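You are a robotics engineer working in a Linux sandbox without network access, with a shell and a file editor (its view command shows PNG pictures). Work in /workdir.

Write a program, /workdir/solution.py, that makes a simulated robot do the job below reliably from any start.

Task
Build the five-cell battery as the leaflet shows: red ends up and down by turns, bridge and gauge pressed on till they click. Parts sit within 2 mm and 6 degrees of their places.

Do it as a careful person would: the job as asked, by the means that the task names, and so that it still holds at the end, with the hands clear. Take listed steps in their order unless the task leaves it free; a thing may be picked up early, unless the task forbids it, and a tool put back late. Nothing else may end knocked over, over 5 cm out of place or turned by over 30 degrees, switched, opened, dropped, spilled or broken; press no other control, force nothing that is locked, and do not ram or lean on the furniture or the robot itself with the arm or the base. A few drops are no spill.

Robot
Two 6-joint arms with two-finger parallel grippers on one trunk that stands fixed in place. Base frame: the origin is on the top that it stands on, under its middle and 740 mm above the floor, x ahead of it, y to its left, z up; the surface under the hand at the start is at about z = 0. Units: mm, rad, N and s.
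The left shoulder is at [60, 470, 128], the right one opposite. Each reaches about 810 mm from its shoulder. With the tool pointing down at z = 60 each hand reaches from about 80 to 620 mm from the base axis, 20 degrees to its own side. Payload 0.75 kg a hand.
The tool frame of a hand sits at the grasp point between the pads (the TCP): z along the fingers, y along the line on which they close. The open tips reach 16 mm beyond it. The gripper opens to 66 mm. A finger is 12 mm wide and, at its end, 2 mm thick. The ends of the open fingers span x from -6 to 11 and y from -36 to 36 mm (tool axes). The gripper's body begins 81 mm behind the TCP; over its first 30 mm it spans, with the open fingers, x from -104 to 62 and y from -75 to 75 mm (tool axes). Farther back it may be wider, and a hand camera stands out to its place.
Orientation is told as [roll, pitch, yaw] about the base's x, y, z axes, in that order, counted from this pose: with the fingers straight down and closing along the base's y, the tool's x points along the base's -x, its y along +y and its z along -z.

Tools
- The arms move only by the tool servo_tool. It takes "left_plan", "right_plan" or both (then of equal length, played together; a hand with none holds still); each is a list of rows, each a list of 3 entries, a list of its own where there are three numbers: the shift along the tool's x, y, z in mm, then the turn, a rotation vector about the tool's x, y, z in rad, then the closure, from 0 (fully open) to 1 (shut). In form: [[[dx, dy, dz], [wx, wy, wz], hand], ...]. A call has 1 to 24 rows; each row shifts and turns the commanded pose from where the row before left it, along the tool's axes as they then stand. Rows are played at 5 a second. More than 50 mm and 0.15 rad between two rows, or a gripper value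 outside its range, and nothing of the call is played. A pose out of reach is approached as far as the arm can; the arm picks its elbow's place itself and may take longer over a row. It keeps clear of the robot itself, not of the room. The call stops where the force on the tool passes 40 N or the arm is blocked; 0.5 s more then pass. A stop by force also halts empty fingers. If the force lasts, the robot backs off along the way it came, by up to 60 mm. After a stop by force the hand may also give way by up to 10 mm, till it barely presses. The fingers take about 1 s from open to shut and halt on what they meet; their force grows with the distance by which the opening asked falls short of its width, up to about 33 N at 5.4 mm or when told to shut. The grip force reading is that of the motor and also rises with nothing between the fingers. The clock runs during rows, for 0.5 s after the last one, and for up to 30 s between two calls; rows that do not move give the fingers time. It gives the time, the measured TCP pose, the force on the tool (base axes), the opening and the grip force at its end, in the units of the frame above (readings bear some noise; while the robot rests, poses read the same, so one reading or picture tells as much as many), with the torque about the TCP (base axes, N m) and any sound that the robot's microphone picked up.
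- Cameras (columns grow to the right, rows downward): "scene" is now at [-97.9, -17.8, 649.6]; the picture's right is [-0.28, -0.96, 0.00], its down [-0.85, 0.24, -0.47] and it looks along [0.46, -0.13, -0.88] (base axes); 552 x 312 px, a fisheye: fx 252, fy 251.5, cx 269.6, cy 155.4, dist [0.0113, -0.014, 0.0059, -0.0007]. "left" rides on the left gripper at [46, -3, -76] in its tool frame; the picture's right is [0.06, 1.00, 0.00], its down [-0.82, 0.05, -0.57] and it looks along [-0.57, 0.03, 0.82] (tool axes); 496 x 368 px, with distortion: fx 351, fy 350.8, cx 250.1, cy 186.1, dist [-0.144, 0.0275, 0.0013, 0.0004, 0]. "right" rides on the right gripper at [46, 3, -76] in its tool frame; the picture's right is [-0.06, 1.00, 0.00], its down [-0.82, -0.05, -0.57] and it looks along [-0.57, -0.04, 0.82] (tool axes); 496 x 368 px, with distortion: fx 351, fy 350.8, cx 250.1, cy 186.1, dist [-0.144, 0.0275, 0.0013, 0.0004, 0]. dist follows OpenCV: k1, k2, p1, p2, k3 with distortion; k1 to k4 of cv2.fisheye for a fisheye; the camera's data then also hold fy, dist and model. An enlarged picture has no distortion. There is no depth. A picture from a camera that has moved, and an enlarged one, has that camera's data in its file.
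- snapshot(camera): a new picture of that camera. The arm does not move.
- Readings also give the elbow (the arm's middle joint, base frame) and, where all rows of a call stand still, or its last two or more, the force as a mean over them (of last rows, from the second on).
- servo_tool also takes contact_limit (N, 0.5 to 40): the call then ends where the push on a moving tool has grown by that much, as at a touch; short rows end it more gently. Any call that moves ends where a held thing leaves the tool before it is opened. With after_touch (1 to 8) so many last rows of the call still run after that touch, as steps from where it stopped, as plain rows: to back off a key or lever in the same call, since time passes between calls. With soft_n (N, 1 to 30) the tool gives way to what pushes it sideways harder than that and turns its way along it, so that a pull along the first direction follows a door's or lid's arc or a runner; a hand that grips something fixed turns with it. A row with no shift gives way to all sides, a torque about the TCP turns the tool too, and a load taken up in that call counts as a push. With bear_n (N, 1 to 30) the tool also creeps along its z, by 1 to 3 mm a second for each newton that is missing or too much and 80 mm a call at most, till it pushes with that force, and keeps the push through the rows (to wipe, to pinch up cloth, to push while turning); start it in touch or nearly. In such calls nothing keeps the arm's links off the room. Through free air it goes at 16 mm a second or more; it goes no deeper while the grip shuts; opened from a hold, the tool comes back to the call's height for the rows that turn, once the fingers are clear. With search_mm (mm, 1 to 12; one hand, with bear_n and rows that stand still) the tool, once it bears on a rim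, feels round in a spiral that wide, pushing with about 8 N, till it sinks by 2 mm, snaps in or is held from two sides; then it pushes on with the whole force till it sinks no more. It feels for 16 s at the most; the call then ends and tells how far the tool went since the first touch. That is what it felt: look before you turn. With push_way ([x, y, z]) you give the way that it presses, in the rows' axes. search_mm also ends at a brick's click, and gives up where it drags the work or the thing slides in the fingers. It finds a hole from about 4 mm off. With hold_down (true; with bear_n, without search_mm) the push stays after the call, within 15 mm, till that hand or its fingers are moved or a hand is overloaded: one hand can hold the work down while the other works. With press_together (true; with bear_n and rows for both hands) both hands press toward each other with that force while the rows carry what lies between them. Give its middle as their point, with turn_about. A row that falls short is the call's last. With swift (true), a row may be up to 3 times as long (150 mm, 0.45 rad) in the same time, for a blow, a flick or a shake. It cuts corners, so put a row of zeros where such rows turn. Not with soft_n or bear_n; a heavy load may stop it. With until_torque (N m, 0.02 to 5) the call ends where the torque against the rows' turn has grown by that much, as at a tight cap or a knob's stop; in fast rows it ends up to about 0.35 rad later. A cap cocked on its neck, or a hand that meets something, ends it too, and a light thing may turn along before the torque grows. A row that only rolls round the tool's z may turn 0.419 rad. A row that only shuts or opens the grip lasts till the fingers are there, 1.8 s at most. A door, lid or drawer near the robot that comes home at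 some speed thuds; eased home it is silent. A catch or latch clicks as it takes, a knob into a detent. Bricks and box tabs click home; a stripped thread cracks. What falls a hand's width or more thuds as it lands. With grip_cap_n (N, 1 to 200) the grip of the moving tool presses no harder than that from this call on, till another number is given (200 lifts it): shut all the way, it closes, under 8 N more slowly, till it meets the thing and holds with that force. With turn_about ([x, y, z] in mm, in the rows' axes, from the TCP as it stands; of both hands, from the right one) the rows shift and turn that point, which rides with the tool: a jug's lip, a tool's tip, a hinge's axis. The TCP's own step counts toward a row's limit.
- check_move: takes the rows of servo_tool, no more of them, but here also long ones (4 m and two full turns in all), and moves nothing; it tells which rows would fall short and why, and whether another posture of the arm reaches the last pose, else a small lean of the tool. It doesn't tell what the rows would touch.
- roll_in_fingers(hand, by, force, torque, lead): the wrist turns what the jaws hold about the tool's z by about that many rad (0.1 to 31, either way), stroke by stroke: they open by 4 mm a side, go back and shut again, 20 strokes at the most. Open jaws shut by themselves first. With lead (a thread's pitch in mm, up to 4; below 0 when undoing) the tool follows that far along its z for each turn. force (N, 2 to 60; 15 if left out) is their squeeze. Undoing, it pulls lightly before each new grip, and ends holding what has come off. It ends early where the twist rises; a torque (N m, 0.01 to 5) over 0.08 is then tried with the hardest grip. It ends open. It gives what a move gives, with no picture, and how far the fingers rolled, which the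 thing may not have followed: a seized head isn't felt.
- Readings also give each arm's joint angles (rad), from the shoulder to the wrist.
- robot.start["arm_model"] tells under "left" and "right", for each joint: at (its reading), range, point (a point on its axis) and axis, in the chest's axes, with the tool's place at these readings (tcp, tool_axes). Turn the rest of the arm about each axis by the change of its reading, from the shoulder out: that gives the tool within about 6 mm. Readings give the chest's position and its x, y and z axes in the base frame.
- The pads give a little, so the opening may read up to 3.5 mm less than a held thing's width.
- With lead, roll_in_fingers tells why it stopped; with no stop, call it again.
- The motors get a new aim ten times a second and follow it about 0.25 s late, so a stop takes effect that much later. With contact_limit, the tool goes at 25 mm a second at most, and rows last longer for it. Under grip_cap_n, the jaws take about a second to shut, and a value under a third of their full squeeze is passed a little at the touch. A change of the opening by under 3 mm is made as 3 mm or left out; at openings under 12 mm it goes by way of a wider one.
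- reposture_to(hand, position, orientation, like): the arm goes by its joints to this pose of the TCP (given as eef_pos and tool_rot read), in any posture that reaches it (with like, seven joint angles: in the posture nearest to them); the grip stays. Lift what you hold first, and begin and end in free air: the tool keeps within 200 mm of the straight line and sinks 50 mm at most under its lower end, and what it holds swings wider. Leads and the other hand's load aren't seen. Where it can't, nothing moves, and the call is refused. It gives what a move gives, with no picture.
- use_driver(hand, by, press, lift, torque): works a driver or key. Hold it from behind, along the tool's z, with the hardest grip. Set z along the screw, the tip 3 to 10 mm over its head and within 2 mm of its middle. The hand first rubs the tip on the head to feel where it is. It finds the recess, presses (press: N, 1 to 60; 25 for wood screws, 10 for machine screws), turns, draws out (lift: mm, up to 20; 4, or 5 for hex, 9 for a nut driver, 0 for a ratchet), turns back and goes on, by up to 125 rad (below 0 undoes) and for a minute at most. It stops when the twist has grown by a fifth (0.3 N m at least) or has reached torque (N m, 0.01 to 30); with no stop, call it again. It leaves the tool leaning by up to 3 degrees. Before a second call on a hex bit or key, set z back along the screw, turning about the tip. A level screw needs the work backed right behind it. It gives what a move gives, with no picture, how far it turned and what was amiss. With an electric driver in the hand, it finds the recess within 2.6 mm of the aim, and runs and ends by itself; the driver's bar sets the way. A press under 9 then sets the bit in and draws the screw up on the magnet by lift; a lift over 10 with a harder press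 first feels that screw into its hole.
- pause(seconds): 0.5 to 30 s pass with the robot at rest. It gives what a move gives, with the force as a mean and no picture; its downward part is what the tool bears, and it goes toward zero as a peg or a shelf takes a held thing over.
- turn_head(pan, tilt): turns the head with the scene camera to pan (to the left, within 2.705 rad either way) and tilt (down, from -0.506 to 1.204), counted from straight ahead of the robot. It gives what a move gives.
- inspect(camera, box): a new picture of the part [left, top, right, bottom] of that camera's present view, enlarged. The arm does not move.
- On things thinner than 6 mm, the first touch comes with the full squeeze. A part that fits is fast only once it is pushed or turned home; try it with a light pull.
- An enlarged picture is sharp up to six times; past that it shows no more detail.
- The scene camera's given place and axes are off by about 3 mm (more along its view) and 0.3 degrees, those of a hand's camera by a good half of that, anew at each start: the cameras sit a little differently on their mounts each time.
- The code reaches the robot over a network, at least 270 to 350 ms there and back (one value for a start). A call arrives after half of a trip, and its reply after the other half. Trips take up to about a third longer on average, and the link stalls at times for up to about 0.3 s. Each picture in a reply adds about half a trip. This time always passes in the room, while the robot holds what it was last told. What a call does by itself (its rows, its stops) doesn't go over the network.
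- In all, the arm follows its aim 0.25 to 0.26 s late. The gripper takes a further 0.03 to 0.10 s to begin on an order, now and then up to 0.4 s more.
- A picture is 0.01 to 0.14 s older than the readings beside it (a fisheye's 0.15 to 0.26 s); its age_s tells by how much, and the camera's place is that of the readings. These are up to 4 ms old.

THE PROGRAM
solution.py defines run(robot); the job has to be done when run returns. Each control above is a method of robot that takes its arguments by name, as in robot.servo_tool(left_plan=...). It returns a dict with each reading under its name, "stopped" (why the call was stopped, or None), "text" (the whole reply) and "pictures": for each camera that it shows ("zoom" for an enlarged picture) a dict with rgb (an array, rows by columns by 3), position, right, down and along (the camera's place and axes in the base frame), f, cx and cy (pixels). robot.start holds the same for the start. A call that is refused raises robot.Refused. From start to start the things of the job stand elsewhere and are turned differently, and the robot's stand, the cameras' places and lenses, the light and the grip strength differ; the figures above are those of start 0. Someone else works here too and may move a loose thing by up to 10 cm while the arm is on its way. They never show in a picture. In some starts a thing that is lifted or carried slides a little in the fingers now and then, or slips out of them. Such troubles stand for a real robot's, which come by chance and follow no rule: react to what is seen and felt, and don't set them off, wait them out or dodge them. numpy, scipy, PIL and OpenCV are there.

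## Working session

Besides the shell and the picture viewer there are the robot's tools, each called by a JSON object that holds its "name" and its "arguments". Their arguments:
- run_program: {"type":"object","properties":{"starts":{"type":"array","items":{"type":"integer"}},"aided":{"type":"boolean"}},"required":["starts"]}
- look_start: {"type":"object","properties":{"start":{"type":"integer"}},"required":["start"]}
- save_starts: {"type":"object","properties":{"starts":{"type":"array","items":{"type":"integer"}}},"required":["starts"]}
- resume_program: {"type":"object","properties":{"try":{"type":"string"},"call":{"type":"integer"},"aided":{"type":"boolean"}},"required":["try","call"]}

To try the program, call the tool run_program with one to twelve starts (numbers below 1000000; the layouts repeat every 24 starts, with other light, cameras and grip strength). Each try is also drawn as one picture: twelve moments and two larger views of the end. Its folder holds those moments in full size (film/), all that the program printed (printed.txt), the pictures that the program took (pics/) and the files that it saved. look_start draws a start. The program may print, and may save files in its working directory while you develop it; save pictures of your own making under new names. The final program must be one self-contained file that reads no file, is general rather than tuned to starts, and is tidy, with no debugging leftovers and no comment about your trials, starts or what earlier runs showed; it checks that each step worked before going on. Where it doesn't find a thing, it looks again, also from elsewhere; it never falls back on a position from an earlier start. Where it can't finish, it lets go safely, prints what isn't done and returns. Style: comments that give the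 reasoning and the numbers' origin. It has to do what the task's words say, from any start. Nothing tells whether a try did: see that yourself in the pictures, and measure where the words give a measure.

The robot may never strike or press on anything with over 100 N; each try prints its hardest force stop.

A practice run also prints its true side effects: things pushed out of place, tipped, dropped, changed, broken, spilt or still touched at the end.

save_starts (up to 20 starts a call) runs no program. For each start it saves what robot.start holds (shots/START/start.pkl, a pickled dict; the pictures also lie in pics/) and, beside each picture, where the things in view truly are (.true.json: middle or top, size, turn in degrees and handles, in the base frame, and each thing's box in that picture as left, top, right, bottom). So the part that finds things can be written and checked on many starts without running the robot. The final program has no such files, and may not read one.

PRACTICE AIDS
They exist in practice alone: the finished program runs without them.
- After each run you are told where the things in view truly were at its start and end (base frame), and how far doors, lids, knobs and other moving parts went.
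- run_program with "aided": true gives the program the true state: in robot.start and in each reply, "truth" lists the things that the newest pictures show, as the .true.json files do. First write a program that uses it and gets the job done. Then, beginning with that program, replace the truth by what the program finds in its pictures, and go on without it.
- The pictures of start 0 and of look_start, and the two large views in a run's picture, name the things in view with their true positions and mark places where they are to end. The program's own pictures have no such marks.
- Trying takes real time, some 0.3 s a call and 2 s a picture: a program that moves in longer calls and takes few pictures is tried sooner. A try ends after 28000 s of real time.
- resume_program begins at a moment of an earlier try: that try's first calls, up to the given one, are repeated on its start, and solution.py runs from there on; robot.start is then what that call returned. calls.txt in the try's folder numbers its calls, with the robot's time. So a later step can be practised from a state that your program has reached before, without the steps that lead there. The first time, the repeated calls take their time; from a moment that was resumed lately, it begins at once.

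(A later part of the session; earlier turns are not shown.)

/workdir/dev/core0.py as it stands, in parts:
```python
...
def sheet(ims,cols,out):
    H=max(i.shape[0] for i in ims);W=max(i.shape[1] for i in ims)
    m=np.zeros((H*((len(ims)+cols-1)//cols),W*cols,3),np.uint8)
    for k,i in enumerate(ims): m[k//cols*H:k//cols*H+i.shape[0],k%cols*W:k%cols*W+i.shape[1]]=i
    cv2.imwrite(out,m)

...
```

{"name": "run_program", "arguments": {"starts": [13,14,15,16,17,18,19,20,21,22,23]}}

```text
start 13: the program ran to its end; ended at 7 s after 10 calls; force stops 0; side effects: none; picture: runs/010_start13/film.png
truly, at the start (base frame, mm): cell holder middle [292.0, -199.0, 39.0], turned -6.0 degrees; green protection card middle [222.0, -360.0, 25.0], turned -88.0 degrees; purple lithium cell middle [229.0, -6.0, 15.0], turned 5.0 degrees; purple lithium cell middle [261.0, 49.0, 39.0], turned -87.0 degrees; purple lithium cell middle [320.0, -23.0, 39.0], turned -87.0 degrees; purple lithium cell middle [318.0, 27.0, 39.0], turned -87.0 degrees; purple lithium cell middle [244.0, -75.0, 15.0], turned -146.0 degrees; orange cell spacer middle [285.0, -399.0, 11.0], turned -88.0 degrees; orange contact bridge middle [348.0, -397.0, 18.0], turned -88.0 degrees; charge gauge module middle [227.0, -470.0, 15.0], turned -114.0 degrees; cell rack board middle [291.0, 0.0, 11.0], turned -87.0 degrees; pack parts board middle [290.0, -399.0, 10.0], turned -88.0 degrees; battery leaflet middle [546.0, -163.0, 133.0], turned -83.0 degrees; blue workshop t-shirt middle [328.0, 307.0, 44.0], its own corners (two of the hem, then the upper outer ends) [[422.0, 316.0, 4.0], [318.0, 288.0, 2.0], [409.0, 436.0, 12.0], [397.0, 248.0, 1.0]], the middle of its top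 edge [218.0, 340.0, 4.0], 12% lying open
truly, at the end (base frame, mm): cell holder middle [292.0, -199.0, 39.0], turned -6.0 degrees; green protection card middle [222.0, -360.0, 25.0], turned -88.0 degrees; purple lithium cell middle [229.0, -6.0, 15.0], turned 5.0 degrees; purple lithium cell middle [261.0, 49.0, 39.0], turned -87.0 degrees; purple lithium cell middle [320.0, -23.0, 39.0], turned -87.0 degrees; purple lithium cell middle [318.0, 27.0, 39.0], turned -87.0 degrees; purple lithium cell middle [244.0, -75.0, 15.0], turned -146.0 degrees; orange cell spacer middle [285.0, -399.0, 11.0], turned -88.0 degrees; orange contact bridge middle [348.0, -397.0, 18.0], turned -88.0 degrees; charge gauge module middle [227.0, -470.0, 15.0], turned -114.0 degrees; cell rack board middle [291.0, 0.0, 11.0], turned -87.0 degrees; pack parts board middle [290.0, -399.0, 10.0], turned -88.0 degrees; battery leaflet middle [546.0, -163.0, 133.0], turned -83.0 degrees; blue workshop t-shirt middle [328.0, 307.0, 44.0], its own corners (two of the hem, then the upper outer ends) [[422.0, 316.0, 4.0], [318.0, 288.0, 2.0], [409.0, 436.0, 12.0], [397.0, 248.0, 1.0]], the middle of its top edge [218.0, 340.0, 4.0], 12% lying open
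[133.78  83.47] [395.9  278.04]

start 14: the program ran to its end; ended at 6 s after 9 calls; force stops 0; side effects: none; picture: runs/010_start14/film.png
truly, at the start (base frame, mm): cell holder middle [281.0, -182.0, 39.0], turned 66.0 degrees; green protection card middle [221.0, -351.0, 25.0], turned -86.0 degrees; purple lithium cell middle [295.0, -32.0, 15.0], turned 7.0 degrees; purple lithium cell middle [262.0, 60.0, 39.0], turned -90.0 degrees; purple lithium cell middle [347.0, -100.0, 9.0], turned 88.0 degrees; purple lithium cell middle [318.0, 35.0, 39.0], turned -90.0 degrees; purple lithium cell middle [229.0, -50.0, 15.0], turned 2.0 degrees; orange cell spacer middle [286.0, -387.0, 11.0], turned -86.0 degrees; orange contact bridge middle [349.0, -382.0, 18.0], turned -86.0 degrees; charge gauge module middle [233.0, -474.0, 15.0], turned -29.0 degrees; pack parts board middle [291.0, -386.0, 10.0], turned -86.0 degrees; blue workshop t-shirt middle [328.0, 307.0, 44.0], its own corners (two of the hem, then the upper outer ends) [[422.0, 316.0, 4.0], [318.0, 288.0, 2.0], [409.0, 436.0, 12.0], [397.0, 248.0, 1.0]], the middle of its top edge [218.0, 340.0, 4.0], 12% lying open; lamp test box middle [485.0, 735.0, 48.0], turned -90.0 degrees; yellow test lead middle [305.0, 739.0, 3.0]; blue test lead middle [230.0, 739.0, 3.0]; battery leaflet middle [546.0, -91.0, 133.0], turned -104.0 degrees
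truly, at the end (base frame, mm): cell holder middle [281.0, -182.0, 39.0], turned 66.0 degrees; green protection card middle [221.0, -351.0, 25.0], turned -86.0 degrees; purple lithium cell middle [295.0, -32.0, 15.0], turned 7.0 degrees; purple lithium cell middle [262.0, 60.0, 39.0], turned -90.0 degrees; purple lithium cell middle [347.0, -100.0, 9.0], turned 88.0 degrees; purple lithium cell middle [318.0, 35.0, 39.0], turned -90.0 degrees; purple lithium cell middle [229.0, -50.0, 15.0], turned 2.0 degrees; orange cell spacer middle [286.0, -387.0, 11.0], turned -86.0 degrees; orange contact bridge middle [349.0, -382.0, 18.0], turned -86.0 degrees; charge gauge module middle [233.0, -474.0, 15.0], turned -29.0 degrees; pack parts board middle [291.0, -386.0, 10.0], turned -86.0 degrees; blue workshop t-shirt middle [328.0, 307.0, 44.0], its own corners (two of the hem, then the upper outer ends) [[422.0, 316.0, 4.0], [318.0, 288.0, 2.0], [409.0, 436.0, 12.0], [397.0, 248.0, 1.0]], the middle of its top edge [218.0, 340.0, 4.0], 12% lying open; lamp test box middle [485.0, 735.0, 48.0], turned -90.0 degrees; yellow test lead middle [305.0, 739.0, 3.0]; blue test lead middle [230.0, 739.0, 3.0]; battery leaflet middle [546.0, -91.0, 133.0], turned -104.0 degrees
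[133.56  83.8 ] [395.65 278.59]

start 15: the program ran to its end; ended at 6 s after 9 calls; force stops 0; side effects: none; picture: runs/010_start15/film.png
truly, at the start (base frame, mm): cell holder middle [305.0, -185.0, 39.0], turned -46.0 degrees; green protection card middle [228.0, -357.0, 25.0], turned -87.0 degrees; purple lithium cell middle [262.0, 10.0, 39.0], turned -90.0 degrees; purple lithium cell middle [262.0, 60.0, 39.0], turned -90.0 degrees; purple lithium cell middle [314.0, -105.0, 9.0], turned 132.0 degrees; purple lithium cell middle [318.0, 35.0, 39.0], turned -90.0 degrees; purple lithium cell middle [153.0, -4.0, 9.0], turned 153.0 degrees; orange cell spacer middle [291.0, -394.0, 11.0], turned -87.0 degrees; orange contact bridge middle [354.0, -391.0, 18.0], turned -87.0 degrees; charge gauge module middle [229.0, -411.0, 15.0], turned -1.0 degrees; pack parts board middle [296.0, -393.0, 10.0], turned -87.0 degrees; blue workshop t-shirt middle [328.0, 307.0, 44.0], its own corners (two of the hem, then the upper outer ends) [[422.0, 316.0, 4.0], [318.0, 288.0, 2.0], [409.0, 436.0, 12.0], [397.0, 248.0, 1.0]], the middle of its top edge [218.0, 340.0, 4.0], 12% lying open; battery leaflet middle [543.0, -265.0, 133.0], turned -102.0 degrees; lamp test box middle [485.0, 735.0, 48.0], turned -90.0 degrees; yellow test lead middle [305.0, 739.0, 3.0]; blue test lead middle [230.0, 739.0, 3.0]
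truly, at the end (base frame, mm): cell holder middle [305.0, -185.0, 39.0], turned -46.0 degrees; green protection card middle [228.0, -357.0, 25.0], turned -87.0 degrees; purple lithium cell middle [262.0, 10.0, 39.0], turned -90.0 degrees; purple lithium cell middle [262.0, 60.0, 39.0], turned -90.0 degrees; purple lithium cell middle [314.0, -105.0, 9.0], turned 132.0 degrees; purple lithium cell middle [318.0, 35.0, 39.0], turned -90.0 degrees; purple lithium cell middle [153.0, -4.0, 9.0], turned 153.0 degrees; orange cell spacer middle [291.0, -394.0, 11.0], turned -87.0 degrees; orange contact bridge middle [354.0, -391.0, 18.0], turned -87.0 degrees; charge gauge module middle [229.0, -411.0, 15.0], turned -1.0 degrees; pack parts board middle [296.0, -393.0, 10.0], turned -87.0 degrees; blue workshop t-shirt middle [328.0, 307.0, 44.0], its own corners (two of the hem, then the upper outer ends) [[422.0, 316.0, 4.0], [318.0, 288.0, 2.0], [409.0, 436.0, 12.0], [397.0, 248.0, 1.0]], the middle of its top edge [218.0, 340.0, 4.0], 12% lying open; battery leaflet middle [543.0, -265.0, 133.0], turned -102.0 degrees; lamp test box middle [485.0, 735.0, 48.0], turned -90.0 degrees; yellow test lead middle [305.0, 739.0, 3.0]; blue test lead middle [230.0, 739.0, 3.0]
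[133.34  83.92] [395.44 278.9 ]

start 16: the program ran to its end; ended at 5 s after 9 calls; force stops 0; side effects: none; picture: runs/010_start16/film.png
truly, at the start (base frame, mm): cell holder middle [321.0, -201.0, 39.0], turned 148.0 degrees; green protection card middle [224.0, -365.0, 25.0], turned -86.0 degrees; purple lithium cell middle [231.0, 0.0, 15.0], turned -2.0 degrees; purple lithium cell middle [262.0, 60.0, 39.0], turned -90.0 degrees; purple lithium cell middle [327.0, -46.0, 15.0], turned 84.0 degrees; purple lithium cell middle [318.0, 35.0, 39.0], turned -90.0 degrees; purple lithium cell middle [262.0, -40.0, 39.0], turned -90.0 degrees; orange cell spacer middle [288.0, -400.0, 11.0], turned -86.0 degrees; orange contact bridge middle [351.0, -396.0, 18.0], turned -86.0 degrees; charge gauge module middle [212.0, -443.0, 15.0], turned -121.0 degrees; blue workshop t-shirt middle [328.0, 308.0, 44.0], its own corners (two of the hem, then the upper outer ends) [[422.0, 316.0, 4.0], [318.0, 288.0, 2.0], [408.0, 436.0, 12.0], [397.0, 248.0, 1.0]], the middle of its top edge [217.0, 340.0, 4.0], 12% lying open; lamp test box middle [485.0, 735.0, 48.0], turned -90.0 degrees; pack parts board middle [293.0, -400.0, 10.0], turned -86.0 degrees; yellow test lead middle [305.0, 739.0, 3.0]; blue test lead middle [230.0, 739.0, 3.0]; battery leaflet middle [538.0, -225.0, 133.0], turned -92.0 degrees
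truly, at the end (base frame, mm): cell holder middle [321.0, -201.0, 39.0], turned 148.0 degrees; green protection card middle [224.0, -365.0, 25.0], turned -86.0 degrees; purple lithium cell middle [231.0, 0.0, 15.0], turned -2.0 degrees; purple lithium cell middle [262.0, 60.0, 39.0], turned -90.0 degrees; purple lithium cell middle [327.0, -46.0, 15.0], turned 84.0 degrees; purple lithium cell middle [318.0, 35.0, 39.0], turned -90.0 degrees; purple lithium cell middle [262.0, -40.0, 39.0], turned -90.0 degrees; orange cell spacer middle [288.0, -400.0, 11.0], turned -86.0 degrees; orange contact bridge middle [351.0, -396.0, 18.0], turned -86.0 degrees; charge gauge module middle [212.0, -443.0, 15.0], turned -121.0 degrees; blue workshop t-shirt middle [328.0, 308.0, 44.0], its own corners (two of the hem, then the upper outer ends) [[422.0, 316.0, 4.0], [318.0, 288.0, 2.0], [408.0, 436.0, 12.0], [397.0, 248.0, 1.0]], the middle of its top edge [217.0, 340.0, 4.0], 12% lying open; lamp test box middle [485.0, 735.0, 48.0], turned -90.0 degrees; pack parts board middle [293.0, -400.0, 10.0], turned -86.0 degrees; yellow test lead middle [305.0, 739.0, 3.0]; blue test lead middle [230.0, 739.0, 3.0]; battery leaflet middle [538.0, -225.0, 133.0], turned -92.0 degrees
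[133.59  83.28] [395.71 278.06]

start 17: the program ran to its end; ended at 5 s after 9 calls; force stops 0; side effects: none; picture: runs/010_start17/film.png
truly, at the start (base frame, mm): cell holder middle [292.0, -214.0, 39.0], turned -20.0 degrees; green protection card middle [220.0, -366.0, 25.0], turned -84.0 degrees; purple lithium cell middle [136.0, 25.0, 9.0], turned -8.0 degrees; purple lithium cell middle [262.0, 60.0, 39.0], turned -90.0 degrees; purple lithium cell middle [307.0, -52.0, 15.0], turned 41.0 degrees; purple lithium cell middle [318.0, 35.0, 39.0], turned -90.0 degrees; purple lithium cell middle [262.0, -40.0, 39.0], turned -90.0 degrees; orange cell spacer middle [286.0, -399.0, 11.0], turned -84.0 degrees; orange contact bridge middle [368.0, -421.0, 18.0], turned -81.0 degrees; charge gauge module middle [220.0, -520.0, 9.0], turned 173.0 degrees; blue workshop t-shirt middle [328.0, 308.0, 44.0], its own corners (two of the hem, then the upper outer ends) [[422.0, 316.0, 4.0], [318.0, 288.0, 2.0], [408.0, 436.0, 12.0], [397.0, 248.0, 1.0]], the middle of its top edge [217.0, 340.0, 4.0], 12% lying open; pack parts board middle [291.0, -399.0, 10.0], turned -84.0 degrees; lamp test box middle [485.0, 735.0, 48.0], turned -90.0 degrees; yellow test lead middle [305.0, 739.0, 3.0]; blue test lead middle [230.0, 739.0, 3.0]; battery leaflet middle [542.0, -198.0, 133.0], turned -99.0 degrees
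truly, at the end (base frame, mm): cell holder middle [292.0, -214.0, 39.0], turned -20.0 degrees; green protection card middle [220.0, -366.0, 25.0], turned -84.0 degrees; purple lithium cell middle [136.0, 25.0, 9.0], turned -8.0 degrees; purple lithium cell middle [262.0, 60.0, 39.0], turned -90.0 degrees; purple lithium cell middle [307.0, -52.0, 15.0], turned 41.0 degrees; purple lithium cell middle [318.0, 35.0, 39.0], turned -90.0 degrees; purple lithium cell middle [262.0, -40.0, 39.0], turned -90.0 degrees; orange cell spacer middle [286.0, -399.0, 11.0], turned -84.0 degrees; orange contact bridge middle [368.0, -421.0, 18.0], turned -81.0 degrees; charge gauge module middle [220.0, -520.0, 9.0], turned 173.0 degrees; blue workshop t-shirt middle [328.0, 308.0, 44.0], its own corners (two of the hem, then the upper outer ends) [[422.0, 316.0, 4.0], [318.0, 288.0, 2.0], [408.0, 436.0, 12.0], [397.0, 248.0, 1.0]], the middle of its top edge [217.0, 340.0, 4.0], 12% lying open; pack parts board middle [291.0, -399.0, 10.0], turned -84.0 degrees; lamp test box middle [485.0, 735.0, 48.0], turned -90.0 degrees; yellow test lead middle [305.0, 739.0, 3.0]; blue test lead middle [230.0, 739.0, 3.0]; battery leaflet middle [542.0, -198.0, 133.0], turned -99.0 degrees
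[133.63  83.28] [395.73 278.  ]

start 18: the program ran to its end; ended at 5 s after 9 calls; force stops 0; side effects: none; picture: runs/010_start18/film.png
truly, at the start (base frame, mm): cell holder middle [271.0, -164.0, 39.0], turned -11.0 degrees; green protection card middle [233.0, -365.0, 25.0], turned -90.0 degrees; purple lithium cell middle [265.0, 4.0, 39.0], turned -91.0 degrees; purple lithium cell middle [267.0, 54.0, 39.0], turned -91.0 degrees; purple lithium cell middle [339.0, -57.0, 15.0], turned 73.0 degrees; purple lithium cell middle [322.0, 28.0, 39.0], turned -91.0 degrees; purple lithium cell middle [289.0, -62.0, 15.0], turned 178.0 degrees; orange cell spacer middle [295.0, -405.0, 11.0], turned -90.0 degrees; orange contact bridge middle [358.0, -405.0, 18.0], turned -90.0 degrees; charge gauge module middle [243.0, -509.0, 13.0], turned 139.0 degrees; pack parts board middle [300.0, -405.0, 10.0], turned -90.0 degrees; blue workshop t-shirt middle [328.0, 308.0, 44.0], its own corners (two of the hem, then the upper outer ends) [[422.0, 316.0, 4.0], [318.0, 288.0, 2.0], [408.0, 436.0, 12.0], [397.0, 248.0, 1.0]], the middle of its top edge [217.0, 340.0, 4.0], 12% lying open; battery leaflet middle [530.0, -284.0, 133.0], turned -90.0 degrees; lamp test box middle [485.0, 735.0, 48.0], turned -90.0 degrees; yellow test lead middle [305.0, 739.0, 3.0]; blue test lead middle [230.0, 739.0, 3.0]
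truly, at the end (base frame, mm): cell holder middle [271.0, -164.0, 39.0], turned -11.0 degrees; green protection card middle [233.0, -365.0, 25.0], turned -90.0 degrees; purple lithium cell middle [265.0, 4.0, 39.0], turned -91.0 degrees; purple lithium cell middle [267.0, 54.0, 39.0], turned -91.0 degrees; purple lithium cell middle [339.0, -57.0, 15.0], turned 73.0 degrees; purple lithium cell middle [322.0, 28.0, 39.0], turned -91.0 degrees; purple lithium cell middle [289.0, -62.0, 15.0], turned 178.0 degrees; orange cell spacer middle [295.0, -405.0, 11.0], turned -90.0 degrees; orange contact bridge middle [358.0, -405.0, 18.0], turned -90.0 degrees; charge gauge module middle [243.0, -509.0, 13.0], turned 139.0 degrees; pack parts board middle [300.0, -405.0, 10.0], turned -90.0 degrees; blue workshop t-shirt middle [328.0, 308.0, 44.0], its own corners (two of the hem, then the upper outer ends) [[422.0, 316.0, 4.0], [318.0, 288.0, 2.0], [408.0, 436.0, 12.0], [397.0, 248.0, 1.0]], the middle of its top edge [217.0, 340.0, 4.0], 12% lying open; battery leaflet middle [530.0, -284.0, 133.0], turned -90.0 degrees; lamp test box middle [485.0, 735.0, 48.0], turned -90.0 degrees; yellow test lead middle [305.0, 739.0, 3.0]; blue test lead middle [230.0, 739.0, 3.0]
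[133.47  83.93] [395.53 278.81]

start 19: the program ran to its end; ended at 7 s after 10 calls; force stops 0; side effects: none; picture: runs/010_start19/film.png
truly, at the start (base frame, mm): cell holder middle [323.0, -177.0, 39.0], turned 21.0 degrees; green protection card middle [223.0, -366.0, 25.0], turned -91.0 degrees; purple lithium cell middle [262.0, 10.0, 39.0], turned -90.0 degrees; purple lithium cell middle [262.0, 60.0, 39.0], turned -90.0 degrees; purple lithium cell middle [353.0, -43.0, 15.0], turned 107.0 degrees; purple lithium cell middle [318.0, 35.0, 39.0], turned -90.0 degrees; purple lithium cell middle [260.0, -150.0, 9.0], turned -78.0 degrees; orange cell spacer middle [284.0, -407.0, 11.0], turned -91.0 degrees; orange contact bridge middle [364.0, -391.0, 18.0], turned -67.0 degrees; charge gauge module middle [234.0, -491.0, 15.0], turned 26.0 degrees; cell rack board middle [290.0, 10.0, 11.0], turned -90.0 degrees; blue workshop t-shirt middle [328.0, 307.0, 44.0], its own corners (two of the hem, then the upper outer ends) [[422.0, 316.0, 4.0], [318.0, 288.0, 2.0], [409.0, 436.0, 12.0], [397.0, 248.0, 1.0]], the middle of its top edge [218.0, 340.0, 4.0], 12% lying open; pack parts board middle [289.0, -407.0, 10.0], turned -91.0 degrees; battery leaflet middle [540.0, -215.0, 133.0], turned -88.0 degrees
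truly, at the end (base frame, mm): cell holder middle [323.0, -177.0, 39.0], turned 21.0 degrees; green protection card middle [223.0, -366.0, 25.0], turned -91.0 degrees; purple lithium cell middle [262.0, 10.0, 39.0], turned -90.0 degrees; purple lithium cell middle [262.0, 60.0, 39.0], turned -90.0 degrees; purple lithium cell middle [353.0, -43.0, 15.0], turned 107.0 degrees; purple lithium cell middle [318.0, 35.0, 39.0], turned -90.0 degrees; purple lithium cell middle [260.0, -150.0, 9.0], turned -78.0 degrees; orange cell spacer middle [284.0, -407.0, 11.0], turned -91.0 degrees; orange contact bridge middle [364.0, -391.0, 18.0], turned -67.0 degrees; charge gauge module middle [234.0, -491.0, 15.0], turned 26.0 degrees; cell rack board middle [290.0, 10.0, 11.0], turned -90.0 degrees; blue workshop t-shirt middle [328.0, 307.0, 44.0], its own corners (two of the hem, then the upper outer ends) [[422.0, 316.0, 4.0], [318.0, 288.0, 2.0], [409.0, 436.0, 12.0], [397.0, 248.0, 1.0]], the middle of its top edge [218.0, 340.0, 4.0], 12% lying open; pack parts board middle [289.0, -407.0, 10.0], turned -91.0 degrees; battery leaflet middle [540.0, -215.0, 133.0], turned -88.0 degrees
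[133.58  83.97] [395.65 278.71]

start 20: the program ran to its end; ended at 6 s after 10 calls; force stops 0; side effects: none; picture: runs/010_start20/film.png
truly, at the start (base frame, mm): cell holder middle [296.0, -195.0, 39.0], turned 7.0 degrees; green protection card middle [233.0, -365.0, 25.0], turned -90.0 degrees; purple lithium cell middle [165.0, 64.0, 9.0], turned 157.0 degrees; purple lithium cell middle [279.0, 61.0, 39.0], turned -100.0 degrees; purple lithium cell middle [320.0, -23.0, 39.0], turned -100.0 degrees; purple lithium cell middle [329.0, 27.0, 39.0], turned -100.0 degrees; purple lithium cell middle [261.0, -37.0, 39.0], turned -100.0 degrees; orange cell spacer middle [295.0, -405.0, 11.0], turned -90.0 degrees; orange contact bridge middle [358.0, -405.0, 18.0], turned -90.0 degrees; charge gauge module middle [252.0, -504.0, 14.0], turned -53.0 degrees; cell rack board middle [297.0, 7.0, 11.0], turned -100.0 degrees; battery leaflet middle [516.0, -204.0, 133.0], turned -89.0 degrees; pack parts board middle [300.0, -405.0, 10.0], turned -90.0 degrees; blue workshop t-shirt middle [328.0, 308.0, 44.0], its own corners (two of the hem, then the upper outer ends) [[422.0, 316.0, 4.0], [318.0, 288.0, 2.0], [408.0, 436.0, 12.0], [397.0, 248.0, 1.0]], the middle of its top edge [217.0, 340.0, 4.0], 12% lying open
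truly, at the end (base frame, mm): cell holder middle [296.0, -195.0, 39.0], turned 7.0 degrees; green protection card middle [233.0, -365.0, 25.0], turned -90.0 degrees; purple lithium cell middle [165.0, 64.0, 9.0], turned 157.0 degrees; purple lithium cell middle [279.0, 61.0, 39.0], turned -100.0 degrees; purple lithium cell middle [320.0, -23.0, 39.0], turned -100.0 degrees; purple lithium cell middle [329.0, 27.0, 39.0], turned -100.0 degrees; purple lithium cell middle [261.0, -37.0, 39.0], turned -100.0 degrees; orange cell spacer middle [295.0, -405.0, 11.0], turned -90.0 degrees; orange contact bridge middle [358.0, -405.0, 18.0], turned -90.0 degrees; charge gauge module middle [252.0, -504.0, 14.0], turned -53.0 degrees; cell rack board middle [297.0, 7.0, 11.0], turned -100.0 degrees; battery leaflet middle [516.0, -204.0, 133.0], turned -89.0 degrees; pack parts board middle [300.0, -405.0, 10.0], turned -90.0 degrees; blue workshop t-shirt middle [328.0, 308.0, 44.0], its own corners (two of the hem, then the upper outer ends) [[422.0, 316.0, 4.0], [318.0, 288.0, 2.0], [408.0, 436.0, 12.0], [397.0, 248.0, 1.0]], the middle of its top edge [217.0, 340.0, 4.0], 12% lying open
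[133.75  83.64] [395.84 278.24]

start 21: the program ran to its end; ended at 7 s after 10 calls; force stops 0; side effects: none; picture: runs/010_start21/film.png
truly, at the start (base frame, mm): cell holder middle [320.0, -189.0, 39.0], turned -97.0 degrees; green protection card middle [220.0, -356.0, 25.0], turned -88.0 degrees; purple lithium cell middle [272.0, 0.0, 39.0], turned -92.0 degrees; purple lithium cell middle [274.0, 50.0, 39.0], turned -92.0 degrees; purple lithium cell middle [327.0, -27.0, 39.0], turned -92.0 degrees; purple lithium cell middle [329.0, 23.0, 39.0], turned -92.0 degrees; purple lithium cell middle [294.0, -75.0, 15.0], turned 106.0 degrees; orange cell spacer middle [284.0, -394.0, 11.0], turned -88.0 degrees; orange contact bridge middle [346.0, -391.0, 18.0], turned -88.0 degrees; charge gauge module middle [221.0, -465.0, 15.0], turned 154.0 degrees; cell rack board middle [300.0, -1.0, 11.0], turned -92.0 degrees; pack parts board middle [289.0, -393.0, 10.0], turned -88.0 degrees; blue workshop t-shirt middle [328.0, 308.0, 44.0], its own corners (two of the hem, then the upper outer ends) [[422.0, 316.0, 4.0], [318.0, 288.0, 2.0], [408.0, 436.0, 12.0], [397.0, 248.0, 1.0]], the middle of its top edge [217.0, 340.0, 4.0], 12% lying open; battery leaflet middle [544.0, -208.0, 133.0], turned -79.0 degrees
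truly, at the end (base frame, mm): cell holder middle [320.0, -189.0, 39.0], turned -97.0 degrees; green protection card middle [220.0, -356.0, 25.0], turned -88.0 degrees; purple lithium cell middle [272.0, 0.0, 39.0], turned -92.0 degrees; purple lithium cell middle [274.0, 50.0, 39.0], turned -92.0 degrees; purple lithium cell middle [327.0, -27.0, 39.0], turned -92.0 degrees; purple lithium cell middle [329.0, 23.0, 39.0], turned -92.0 degrees; purple lithium cell middle [294.0, -75.0, 15.0], turned 106.0 degrees; orange cell spacer middle [284.0, -394.0, 11.0], turned -88.0 degrees; orange contact bridge middle [346.0, -391.0, 18.0], turned -88.0 degrees; charge gauge module middle [221.0, -465.0, 15.0], turned 154.0 degrees; cell rack board middle [300.0, -1.0, 11.0], turned -92.0 degrees; pack parts board middle [289.0, -393.0, 10.0], turned -88.0 degrees; blue workshop t-shirt middle [328.0, 308.0, 44.0], its own corners (two of the hem, then the upper outer ends) [[422.0, 316.0, 4.0], [318.0, 288.0, 2.0], [408.0, 436.0, 12.0], [397.0, 248.0, 1.0]], the middle of its top edge [217.0, 340.0, 4.0], 12% lying open; battery leaflet middle [544.0, -208.0, 133.0], turned -79.0 degrees
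[133.46  83.45] [395.55 278.34]

start 22: the program ran to its end; ended at 5 s after 9 calls; force stops 0; side effects: none; picture: runs/010_start22/film.png
truly, at the start (base frame, mm): cell holder middle [267.0, -221.0, 39.0], turned -175.0 degrees; green protection card middle [218.0, -418.0, 25.0], turned -62.0 degrees; purple lithium cell middle [294.0, -12.0, 39.0], turned 67.0 degrees; purple lithium cell middle [262.0, 60.0, 39.0], turned -90.0 degrees; purple lithium cell middle [301.0, -89.0, 13.0], turned -168.0 degrees; purple lithium cell middle [318.0, 35.0, 39.0], turned -90.0 degrees; purple lithium cell middle [262.0, -40.0, 39.0], turned -90.0 degrees; orange cell spacer middle [291.0, -425.0, 11.0], turned -62.0 degrees; orange contact bridge middle [347.0, -396.0, 18.0], turned -62.0 degrees; charge gauge module middle [241.0, -499.0, 15.0], turned 84.0 degrees; blue workshop t-shirt middle [328.0, 308.0, 44.0], its own corners (two of the hem, then the upper outer ends) [[422.0, 316.0, 4.0], [318.0, 288.0, 2.0], [408.0, 436.0, 12.0], [397.0, 248.0, 1.0]], the middle of its top edge [217.0, 340.0, 4.0], 12% lying open; pack parts board middle [296.0, -423.0, 10.0], turned -62.0 degrees; lamp test box middle [485.0, 735.0, 48.0], turned -90.0 degrees; battery leaflet middle [535.0, -272.0, 133.0], turned -89.0 degrees; yellow test lead middle [305.0, 739.0, 3.0]; blue test lead middle [230.0, 739.0, 3.0]
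truly, at the end (base frame, mm): cell holder middle [267.0, -221.0, 39.0], turned -175.0 degrees; purple lithium cell middle [294.0, -12.0, 39.0], turned 67.0 degrees; purple lithium cell middle [262.0, 60.0, 39.0], turned -90.0 degrees; purple lithium cell middle [301.0, -89.0, 13.0], turned -168.0 degrees; purple lithium cell middle [318.0, 35.0, 39.0], turned -90.0 degrees; purple lithium cell middle [262.0, -40.0, 39.0], turned -90.0 degrees; orange cell spacer middle [291.0, -425.0, 11.0], turned -62.0 degrees; orange contact bridge middle [347.0, -396.0, 18.0], turned -62.0 degrees; charge gauge module middle [241.0, -499.0, 15.0], turned 84.0 degrees; blue workshop t-shirt middle [328.0, 308.0, 44.0], its own corners (two of the hem, then the upper outer ends) [[422.0, 316.0, 4.0], [318.0, 288.0, 2.0], [408.0, 436.0, 12.0], [397.0, 248.0, 1.0]], the middle of its top edge [217.0, 340.0, 4.0], 12% lying open; pack parts board middle [296.0, -423.0, 10.0], turned -62.0 degrees; lamp test box middle [485.0, 735.0, 48.0], turned -90.0 degrees; battery leaflet middle [535.0, -272.0, 133.0], turned -89.0 degrees; yellow test lead middle [305.0, 739.0, 3.0]; blue test lead middle [230.0, 739.0, 3.0]; yellow banana plug middle [325.0, 840.0, 6.0], turned -1.0 degrees
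[133.76  83.28] [395.87 277.92]

start 23: the program ran to its end; ended at 8 s after 10 calls; force stops 0; side effects: none; picture: runs/010_start23/film.png
truly, at the start (base frame, mm): cell holder middle [303.0, -166.0, 39.0], turned -12.0 degrees; green protection card middle [226.0, -348.0, 25.0], turned -97.0 degrees; purple lithium cell middle [149.0, 40.0, 9.0], turned 171.0 degrees; purple lithium cell middle [262.0, 60.0, 39.0], turned -90.0 degrees; purple lithium cell middle [318.0, -15.0, 39.0], turned -90.0 degrees; purple lithium cell middle [318.0, 35.0, 39.0], turned -90.0 degrees; purple lithium cell middle [262.0, -40.0, 39.0], turned -90.0 degrees; orange cell spacer middle [283.0, -396.0, 11.0], turned -97.0 degrees; orange contact bridge middle [371.0, -468.0, 16.0], turned -101.0 degrees; charge gauge module middle [214.0, -481.0, 15.0], turned -113.0 degrees; cell rack board middle [290.0, 10.0, 11.0], turned -90.0 degrees; pack parts board middle [288.0, -397.0, 10.0], turned -97.0 degrees; blue workshop t-shirt middle [328.0, 307.0, 44.0], its own corners (two of the hem, then the upper outer ends) [[422.0, 316.0, 4.0], [318.0, 288.0, 2.0], [409.0, 436.0, 12.0], [397.0, 248.0, 1.0]], the middle of its top edge [218.0, 340.0, 4.0], 12% lying open; battery leaflet middle [544.0, -219.0, 133.0], turned -92.0 degrees
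truly, at the end (base frame, mm): cell holder middle [303.0, -166.0, 39.0], turned -12.0 degrees; green protection card middle [226.0, -348.0, 25.0], turned -97.0 degrees; purple lithium cell middle [149.0, 40.0, 9.0], turned 171.0 degrees; purple lithium cell middle [262.0, 60.0, 39.0], turned -90.0 degrees; purple lithium cell middle [318.0, -15.0, 39.0], turned -90.0 degrees; purple lithium cell middle [318.0, 35.0, 39.0], turned -90.0 degrees; purple lithium cell middle [262.0, -40.0, 39.0], turned -90.0 degrees; orange cell spacer middle [283.0, -396.0, 11.0], turned -97.0 degrees; orange contact bridge middle [371.0, -468.0, 16.0], turned -101.0 degrees; charge gauge module middle [214.0, -481.0, 15.0], turned -113.0 degrees; cell rack board middle [290.0, 10.0, 11.0], turned -90.0 degrees; pack parts board middle [288.0, -397.0, 10.0], turned -97.0 degrees; battery leaflet middle [544.0, -219.0, 133.0], turned -92.0 degrees; blue workshop t-shirt middle [328.0, 307.0, 44.0], its own corners (two of the hem, then the upper outer ends) [[422.0, 316.0, 4.0], [318.0, 288.0, 2.0], [409.0, 436.0, 12.0], [397.0, 248.0, 1.0]], the middle of its top edge [218.0, 340.0, 4.0], 12% lying open
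[133.79  84.01] [395.89 278.58]
```

```bash
cd /workdir; mkdir -p survey; for s in $(seq 0 23); do cp $(ls -d runs/00[89]_start$s runs/010_start$s 2>/dev/null | tail -1)/log.pkl survey/$s.pkl; done; python3 - <<'EOF'
import sys,pickle,cv2,numpy as np
sys.path.insert(0,'/workdir/dev')
from core0 import sheet
ims=[]
for s in range(24):
    L=pickle.load(open(f'survey/{s}.pkl','rb'))
    p=L[2]['r']['pictures']['zoom']; ims.append(np.ascontiguousarray(p['rgb'][:440,:,::-1]))
    if s<2: print([(e['r']['pictures']['zoom']['rgb'].shape,round(e['r']['pictures']['zoom']['f'],1),round(e['r']['pictures']['zoom']['cx'],1),round(e['r']['pictures']['zoom']['cy'],1),np.round(e['r']['pictures']['zoom']['along'],3)) for e in L[2:]])
sheet(ims[:12],4,'tmp/a.png');sheet(ims[12:],4,'tmp/b.png')
EOF
```

```text
[((552, 552, 3), 321.0, 260.4, 274.4, array([ 0.47, -0.26, -0.84])), ((552, 552, 3), 1161.4, 712.9, 439.3, array([ 0.47, -0.26, -0.84])), ((552, 552, 3), 1108.5, 705.0, -33.3, array([ 0.47, -0.26, -0.84])), ((552, 552, 3), 1325.3, 245.1, 445.9, array([ 0.47, -0.26, -0.84])), ((552, 552, 3), 1268.7, 245.4, -48.5, array([ 0.47, -0.26, -0.84])), ((552, 552, 3), 1118.9, -204.4, 436.2, array([ 0.47, -0.26, -0.84])), ((552, 552, 3), 1063.3, -193.7, -26.5, array([ 0.47, -0.26, -0.84]))]
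[((552, 552, 3), 321.0, 260.4, 274.4, array([ 0.47, -0.26, -0.84])), ((552, 552, 3), 1161.4, 712.9, 439.3, array([ 0.47, -0.26, -0.84])), ((552, 552, 3), 1108.5, 705.0, -33.3, array([ 0.47, -0.26, -0.84])), ((552, 552, 3), 1325.3, 245.1, 445.9, array([ 0.47, -0.26, -0.84])), ((552, 552, 3), 1268.7, 245.4, -48.5, array([ 0.47, -0.26, -0.84])), ((552, 552, 3), 1118.9, -204.4, 436.2, array([ 0.47, -0.26, -0.84])), ((552, 552, 3), 1063.3, -193.7, -26.5, array([ 0.47, -0.26, -0.84]))]
```

View /workdir/tmp/a.png

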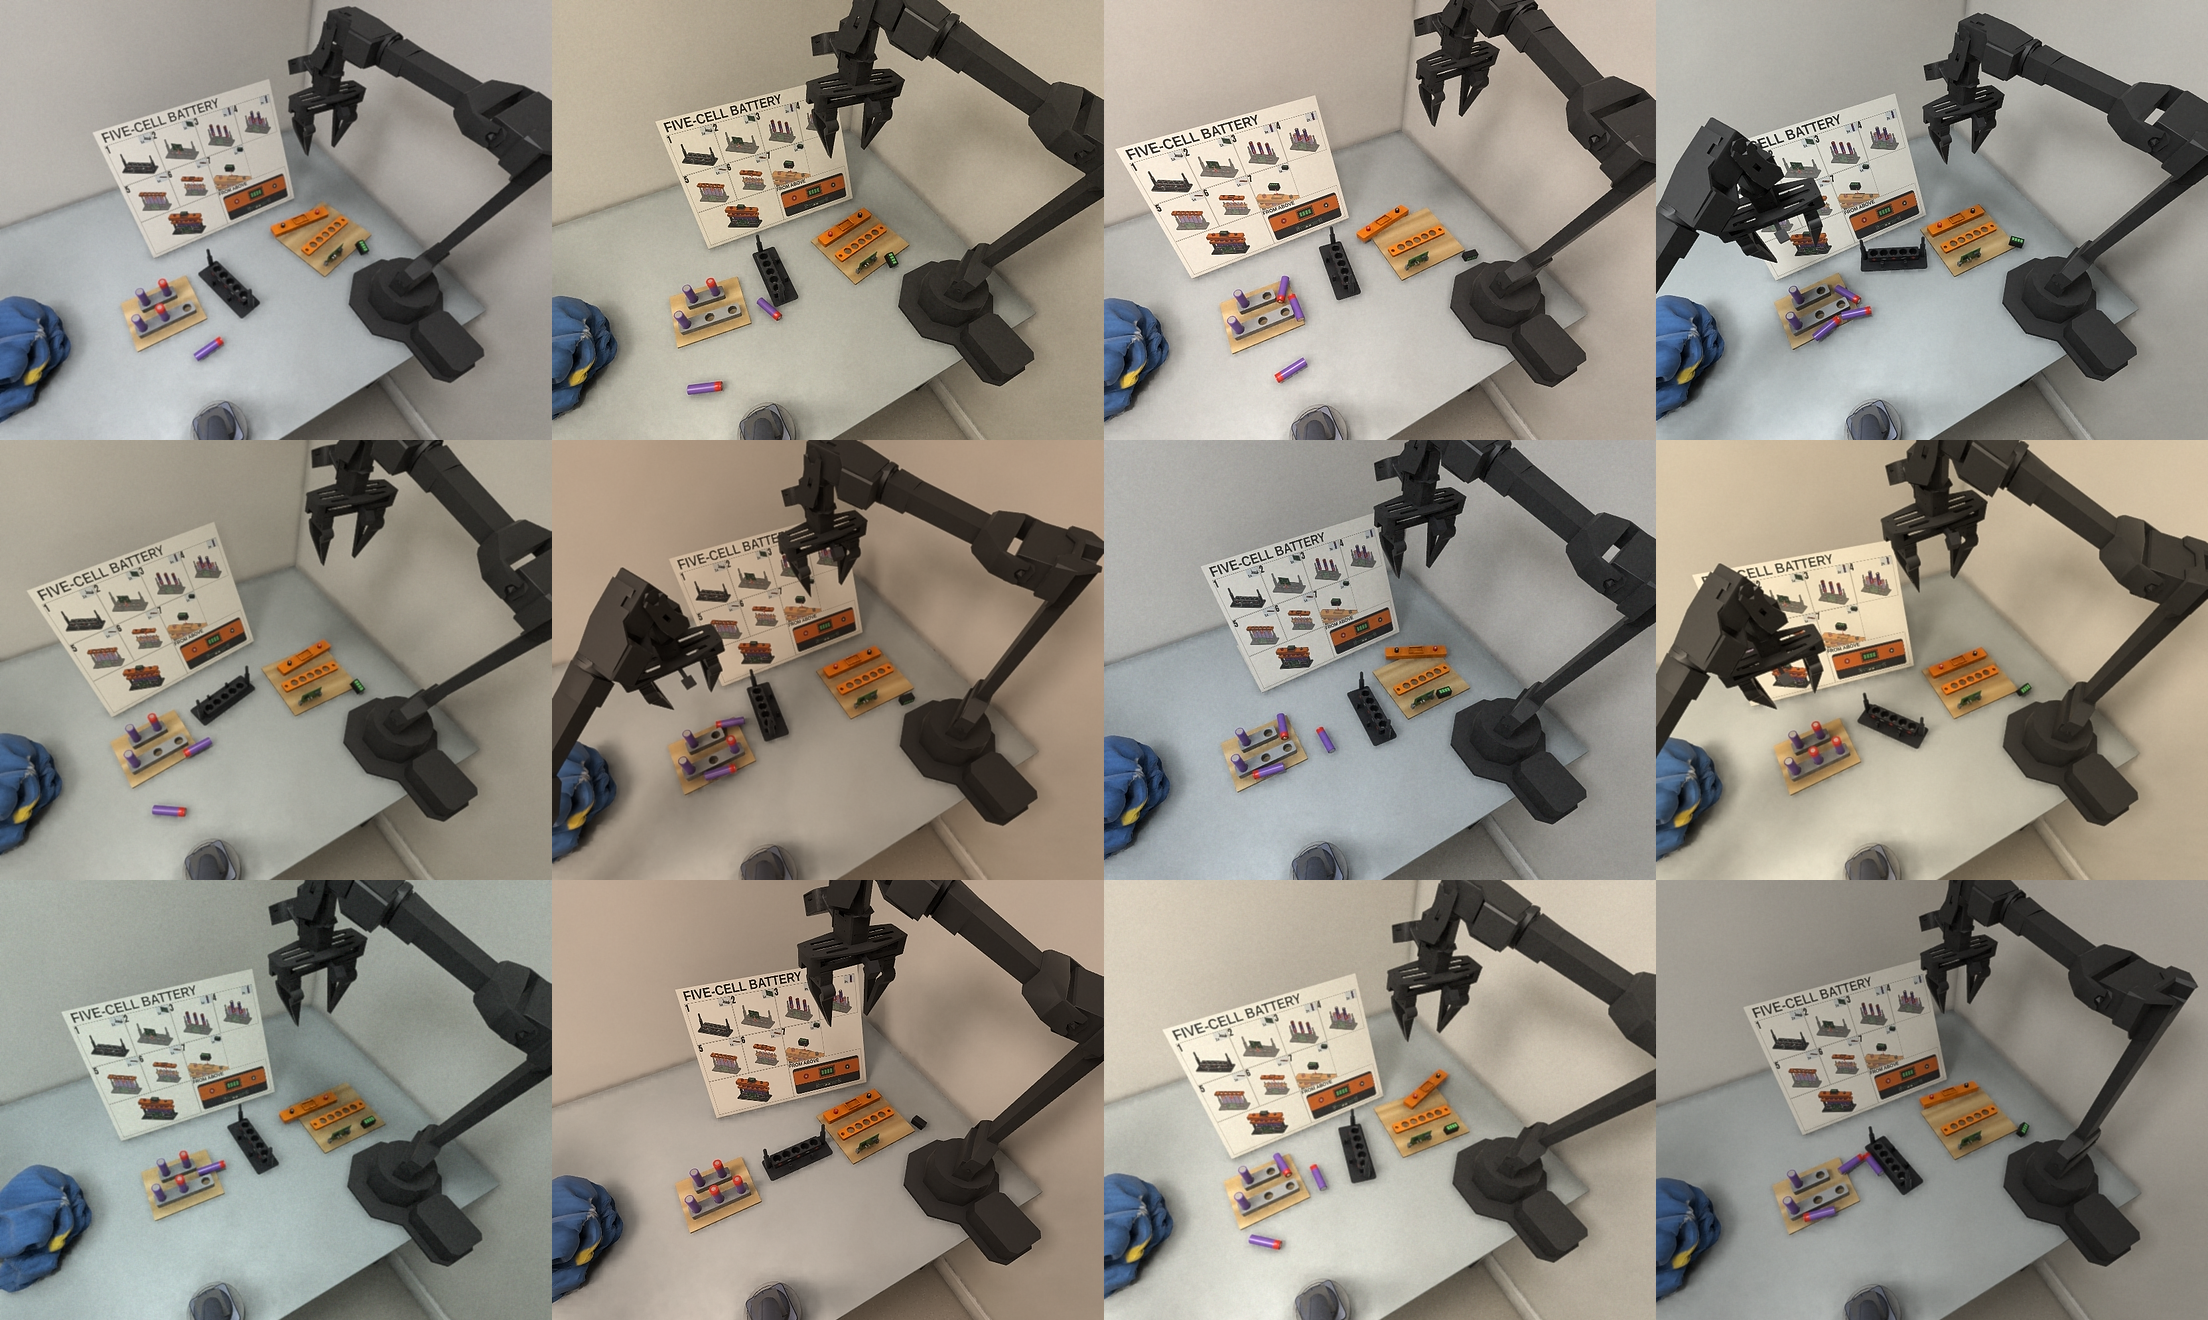

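```bash
cd /workdir; cut -c1-700 runs/009_start3/calls.txt | head -8; python3 - <<'EOF'
import pickle,numpy as np
for s in (3,5,7,13):
    L=pickle.load(open(f'survey/{s}.pkl','rb')); r=pickle.load(open(f'shots/{s}/start.pkl','rb'))
    print(r['left_eef_pos'],r['left_tool_rot'],r['left_joint angles'],'->',L[0]['r']['left_eef_pos'],L[0]['r']['left_joint angles'])
EOF
```

```text
1 1.0 s servo_tool
2 2.6 s turn_head
3 2.9 s snapshot
4 3.4 s inspect
5 3.9 s inspect
6 4.4 s inspect
7 4.9 s inspect
8 5.4 s inspect
[290.3, -3.4, 219.4] [0.01, 0.004, -0.002] [1.117, 0.784, 0.0, 0.374, 0.0, 1.997, 1.115] -> [289.8, -1.5, 230.6] [1.117, 0.824, 0.0, 0.255, -0.002, 2.065, 1.115]
[289.9, -5.8, 219.2] [0.012, 0.005, -0.002] [1.121, 0.848, 0.0, 0.25, 0.0, 2.058, 1.119] -> [290.1, -5.5, 219.7] [1.121, 0.84, 0.0, 0.264, -0.002, 2.051, 1.119]
[290.0, -6.1, 219.0] [0.012, 0.005, -0.002] [1.121, 0.857, 0.0, 0.232, 0.0, 2.066, 1.117] -> [289.9, -5.8, 221.0] [1.121, 0.853, 0.0, 0.23, 0.002, 2.068, 1.119]
[290.3, 6.7, 218.5] [0.014, 0.005, -0.002] [1.11, 0.686, 0.0, 0.562, 0.0, 1.909, 1.108] -> [289.8, 8.3, 249.0] [1.11, 0.792, 0.0, 0.244, 0.0, 2.094, 1.108]
```

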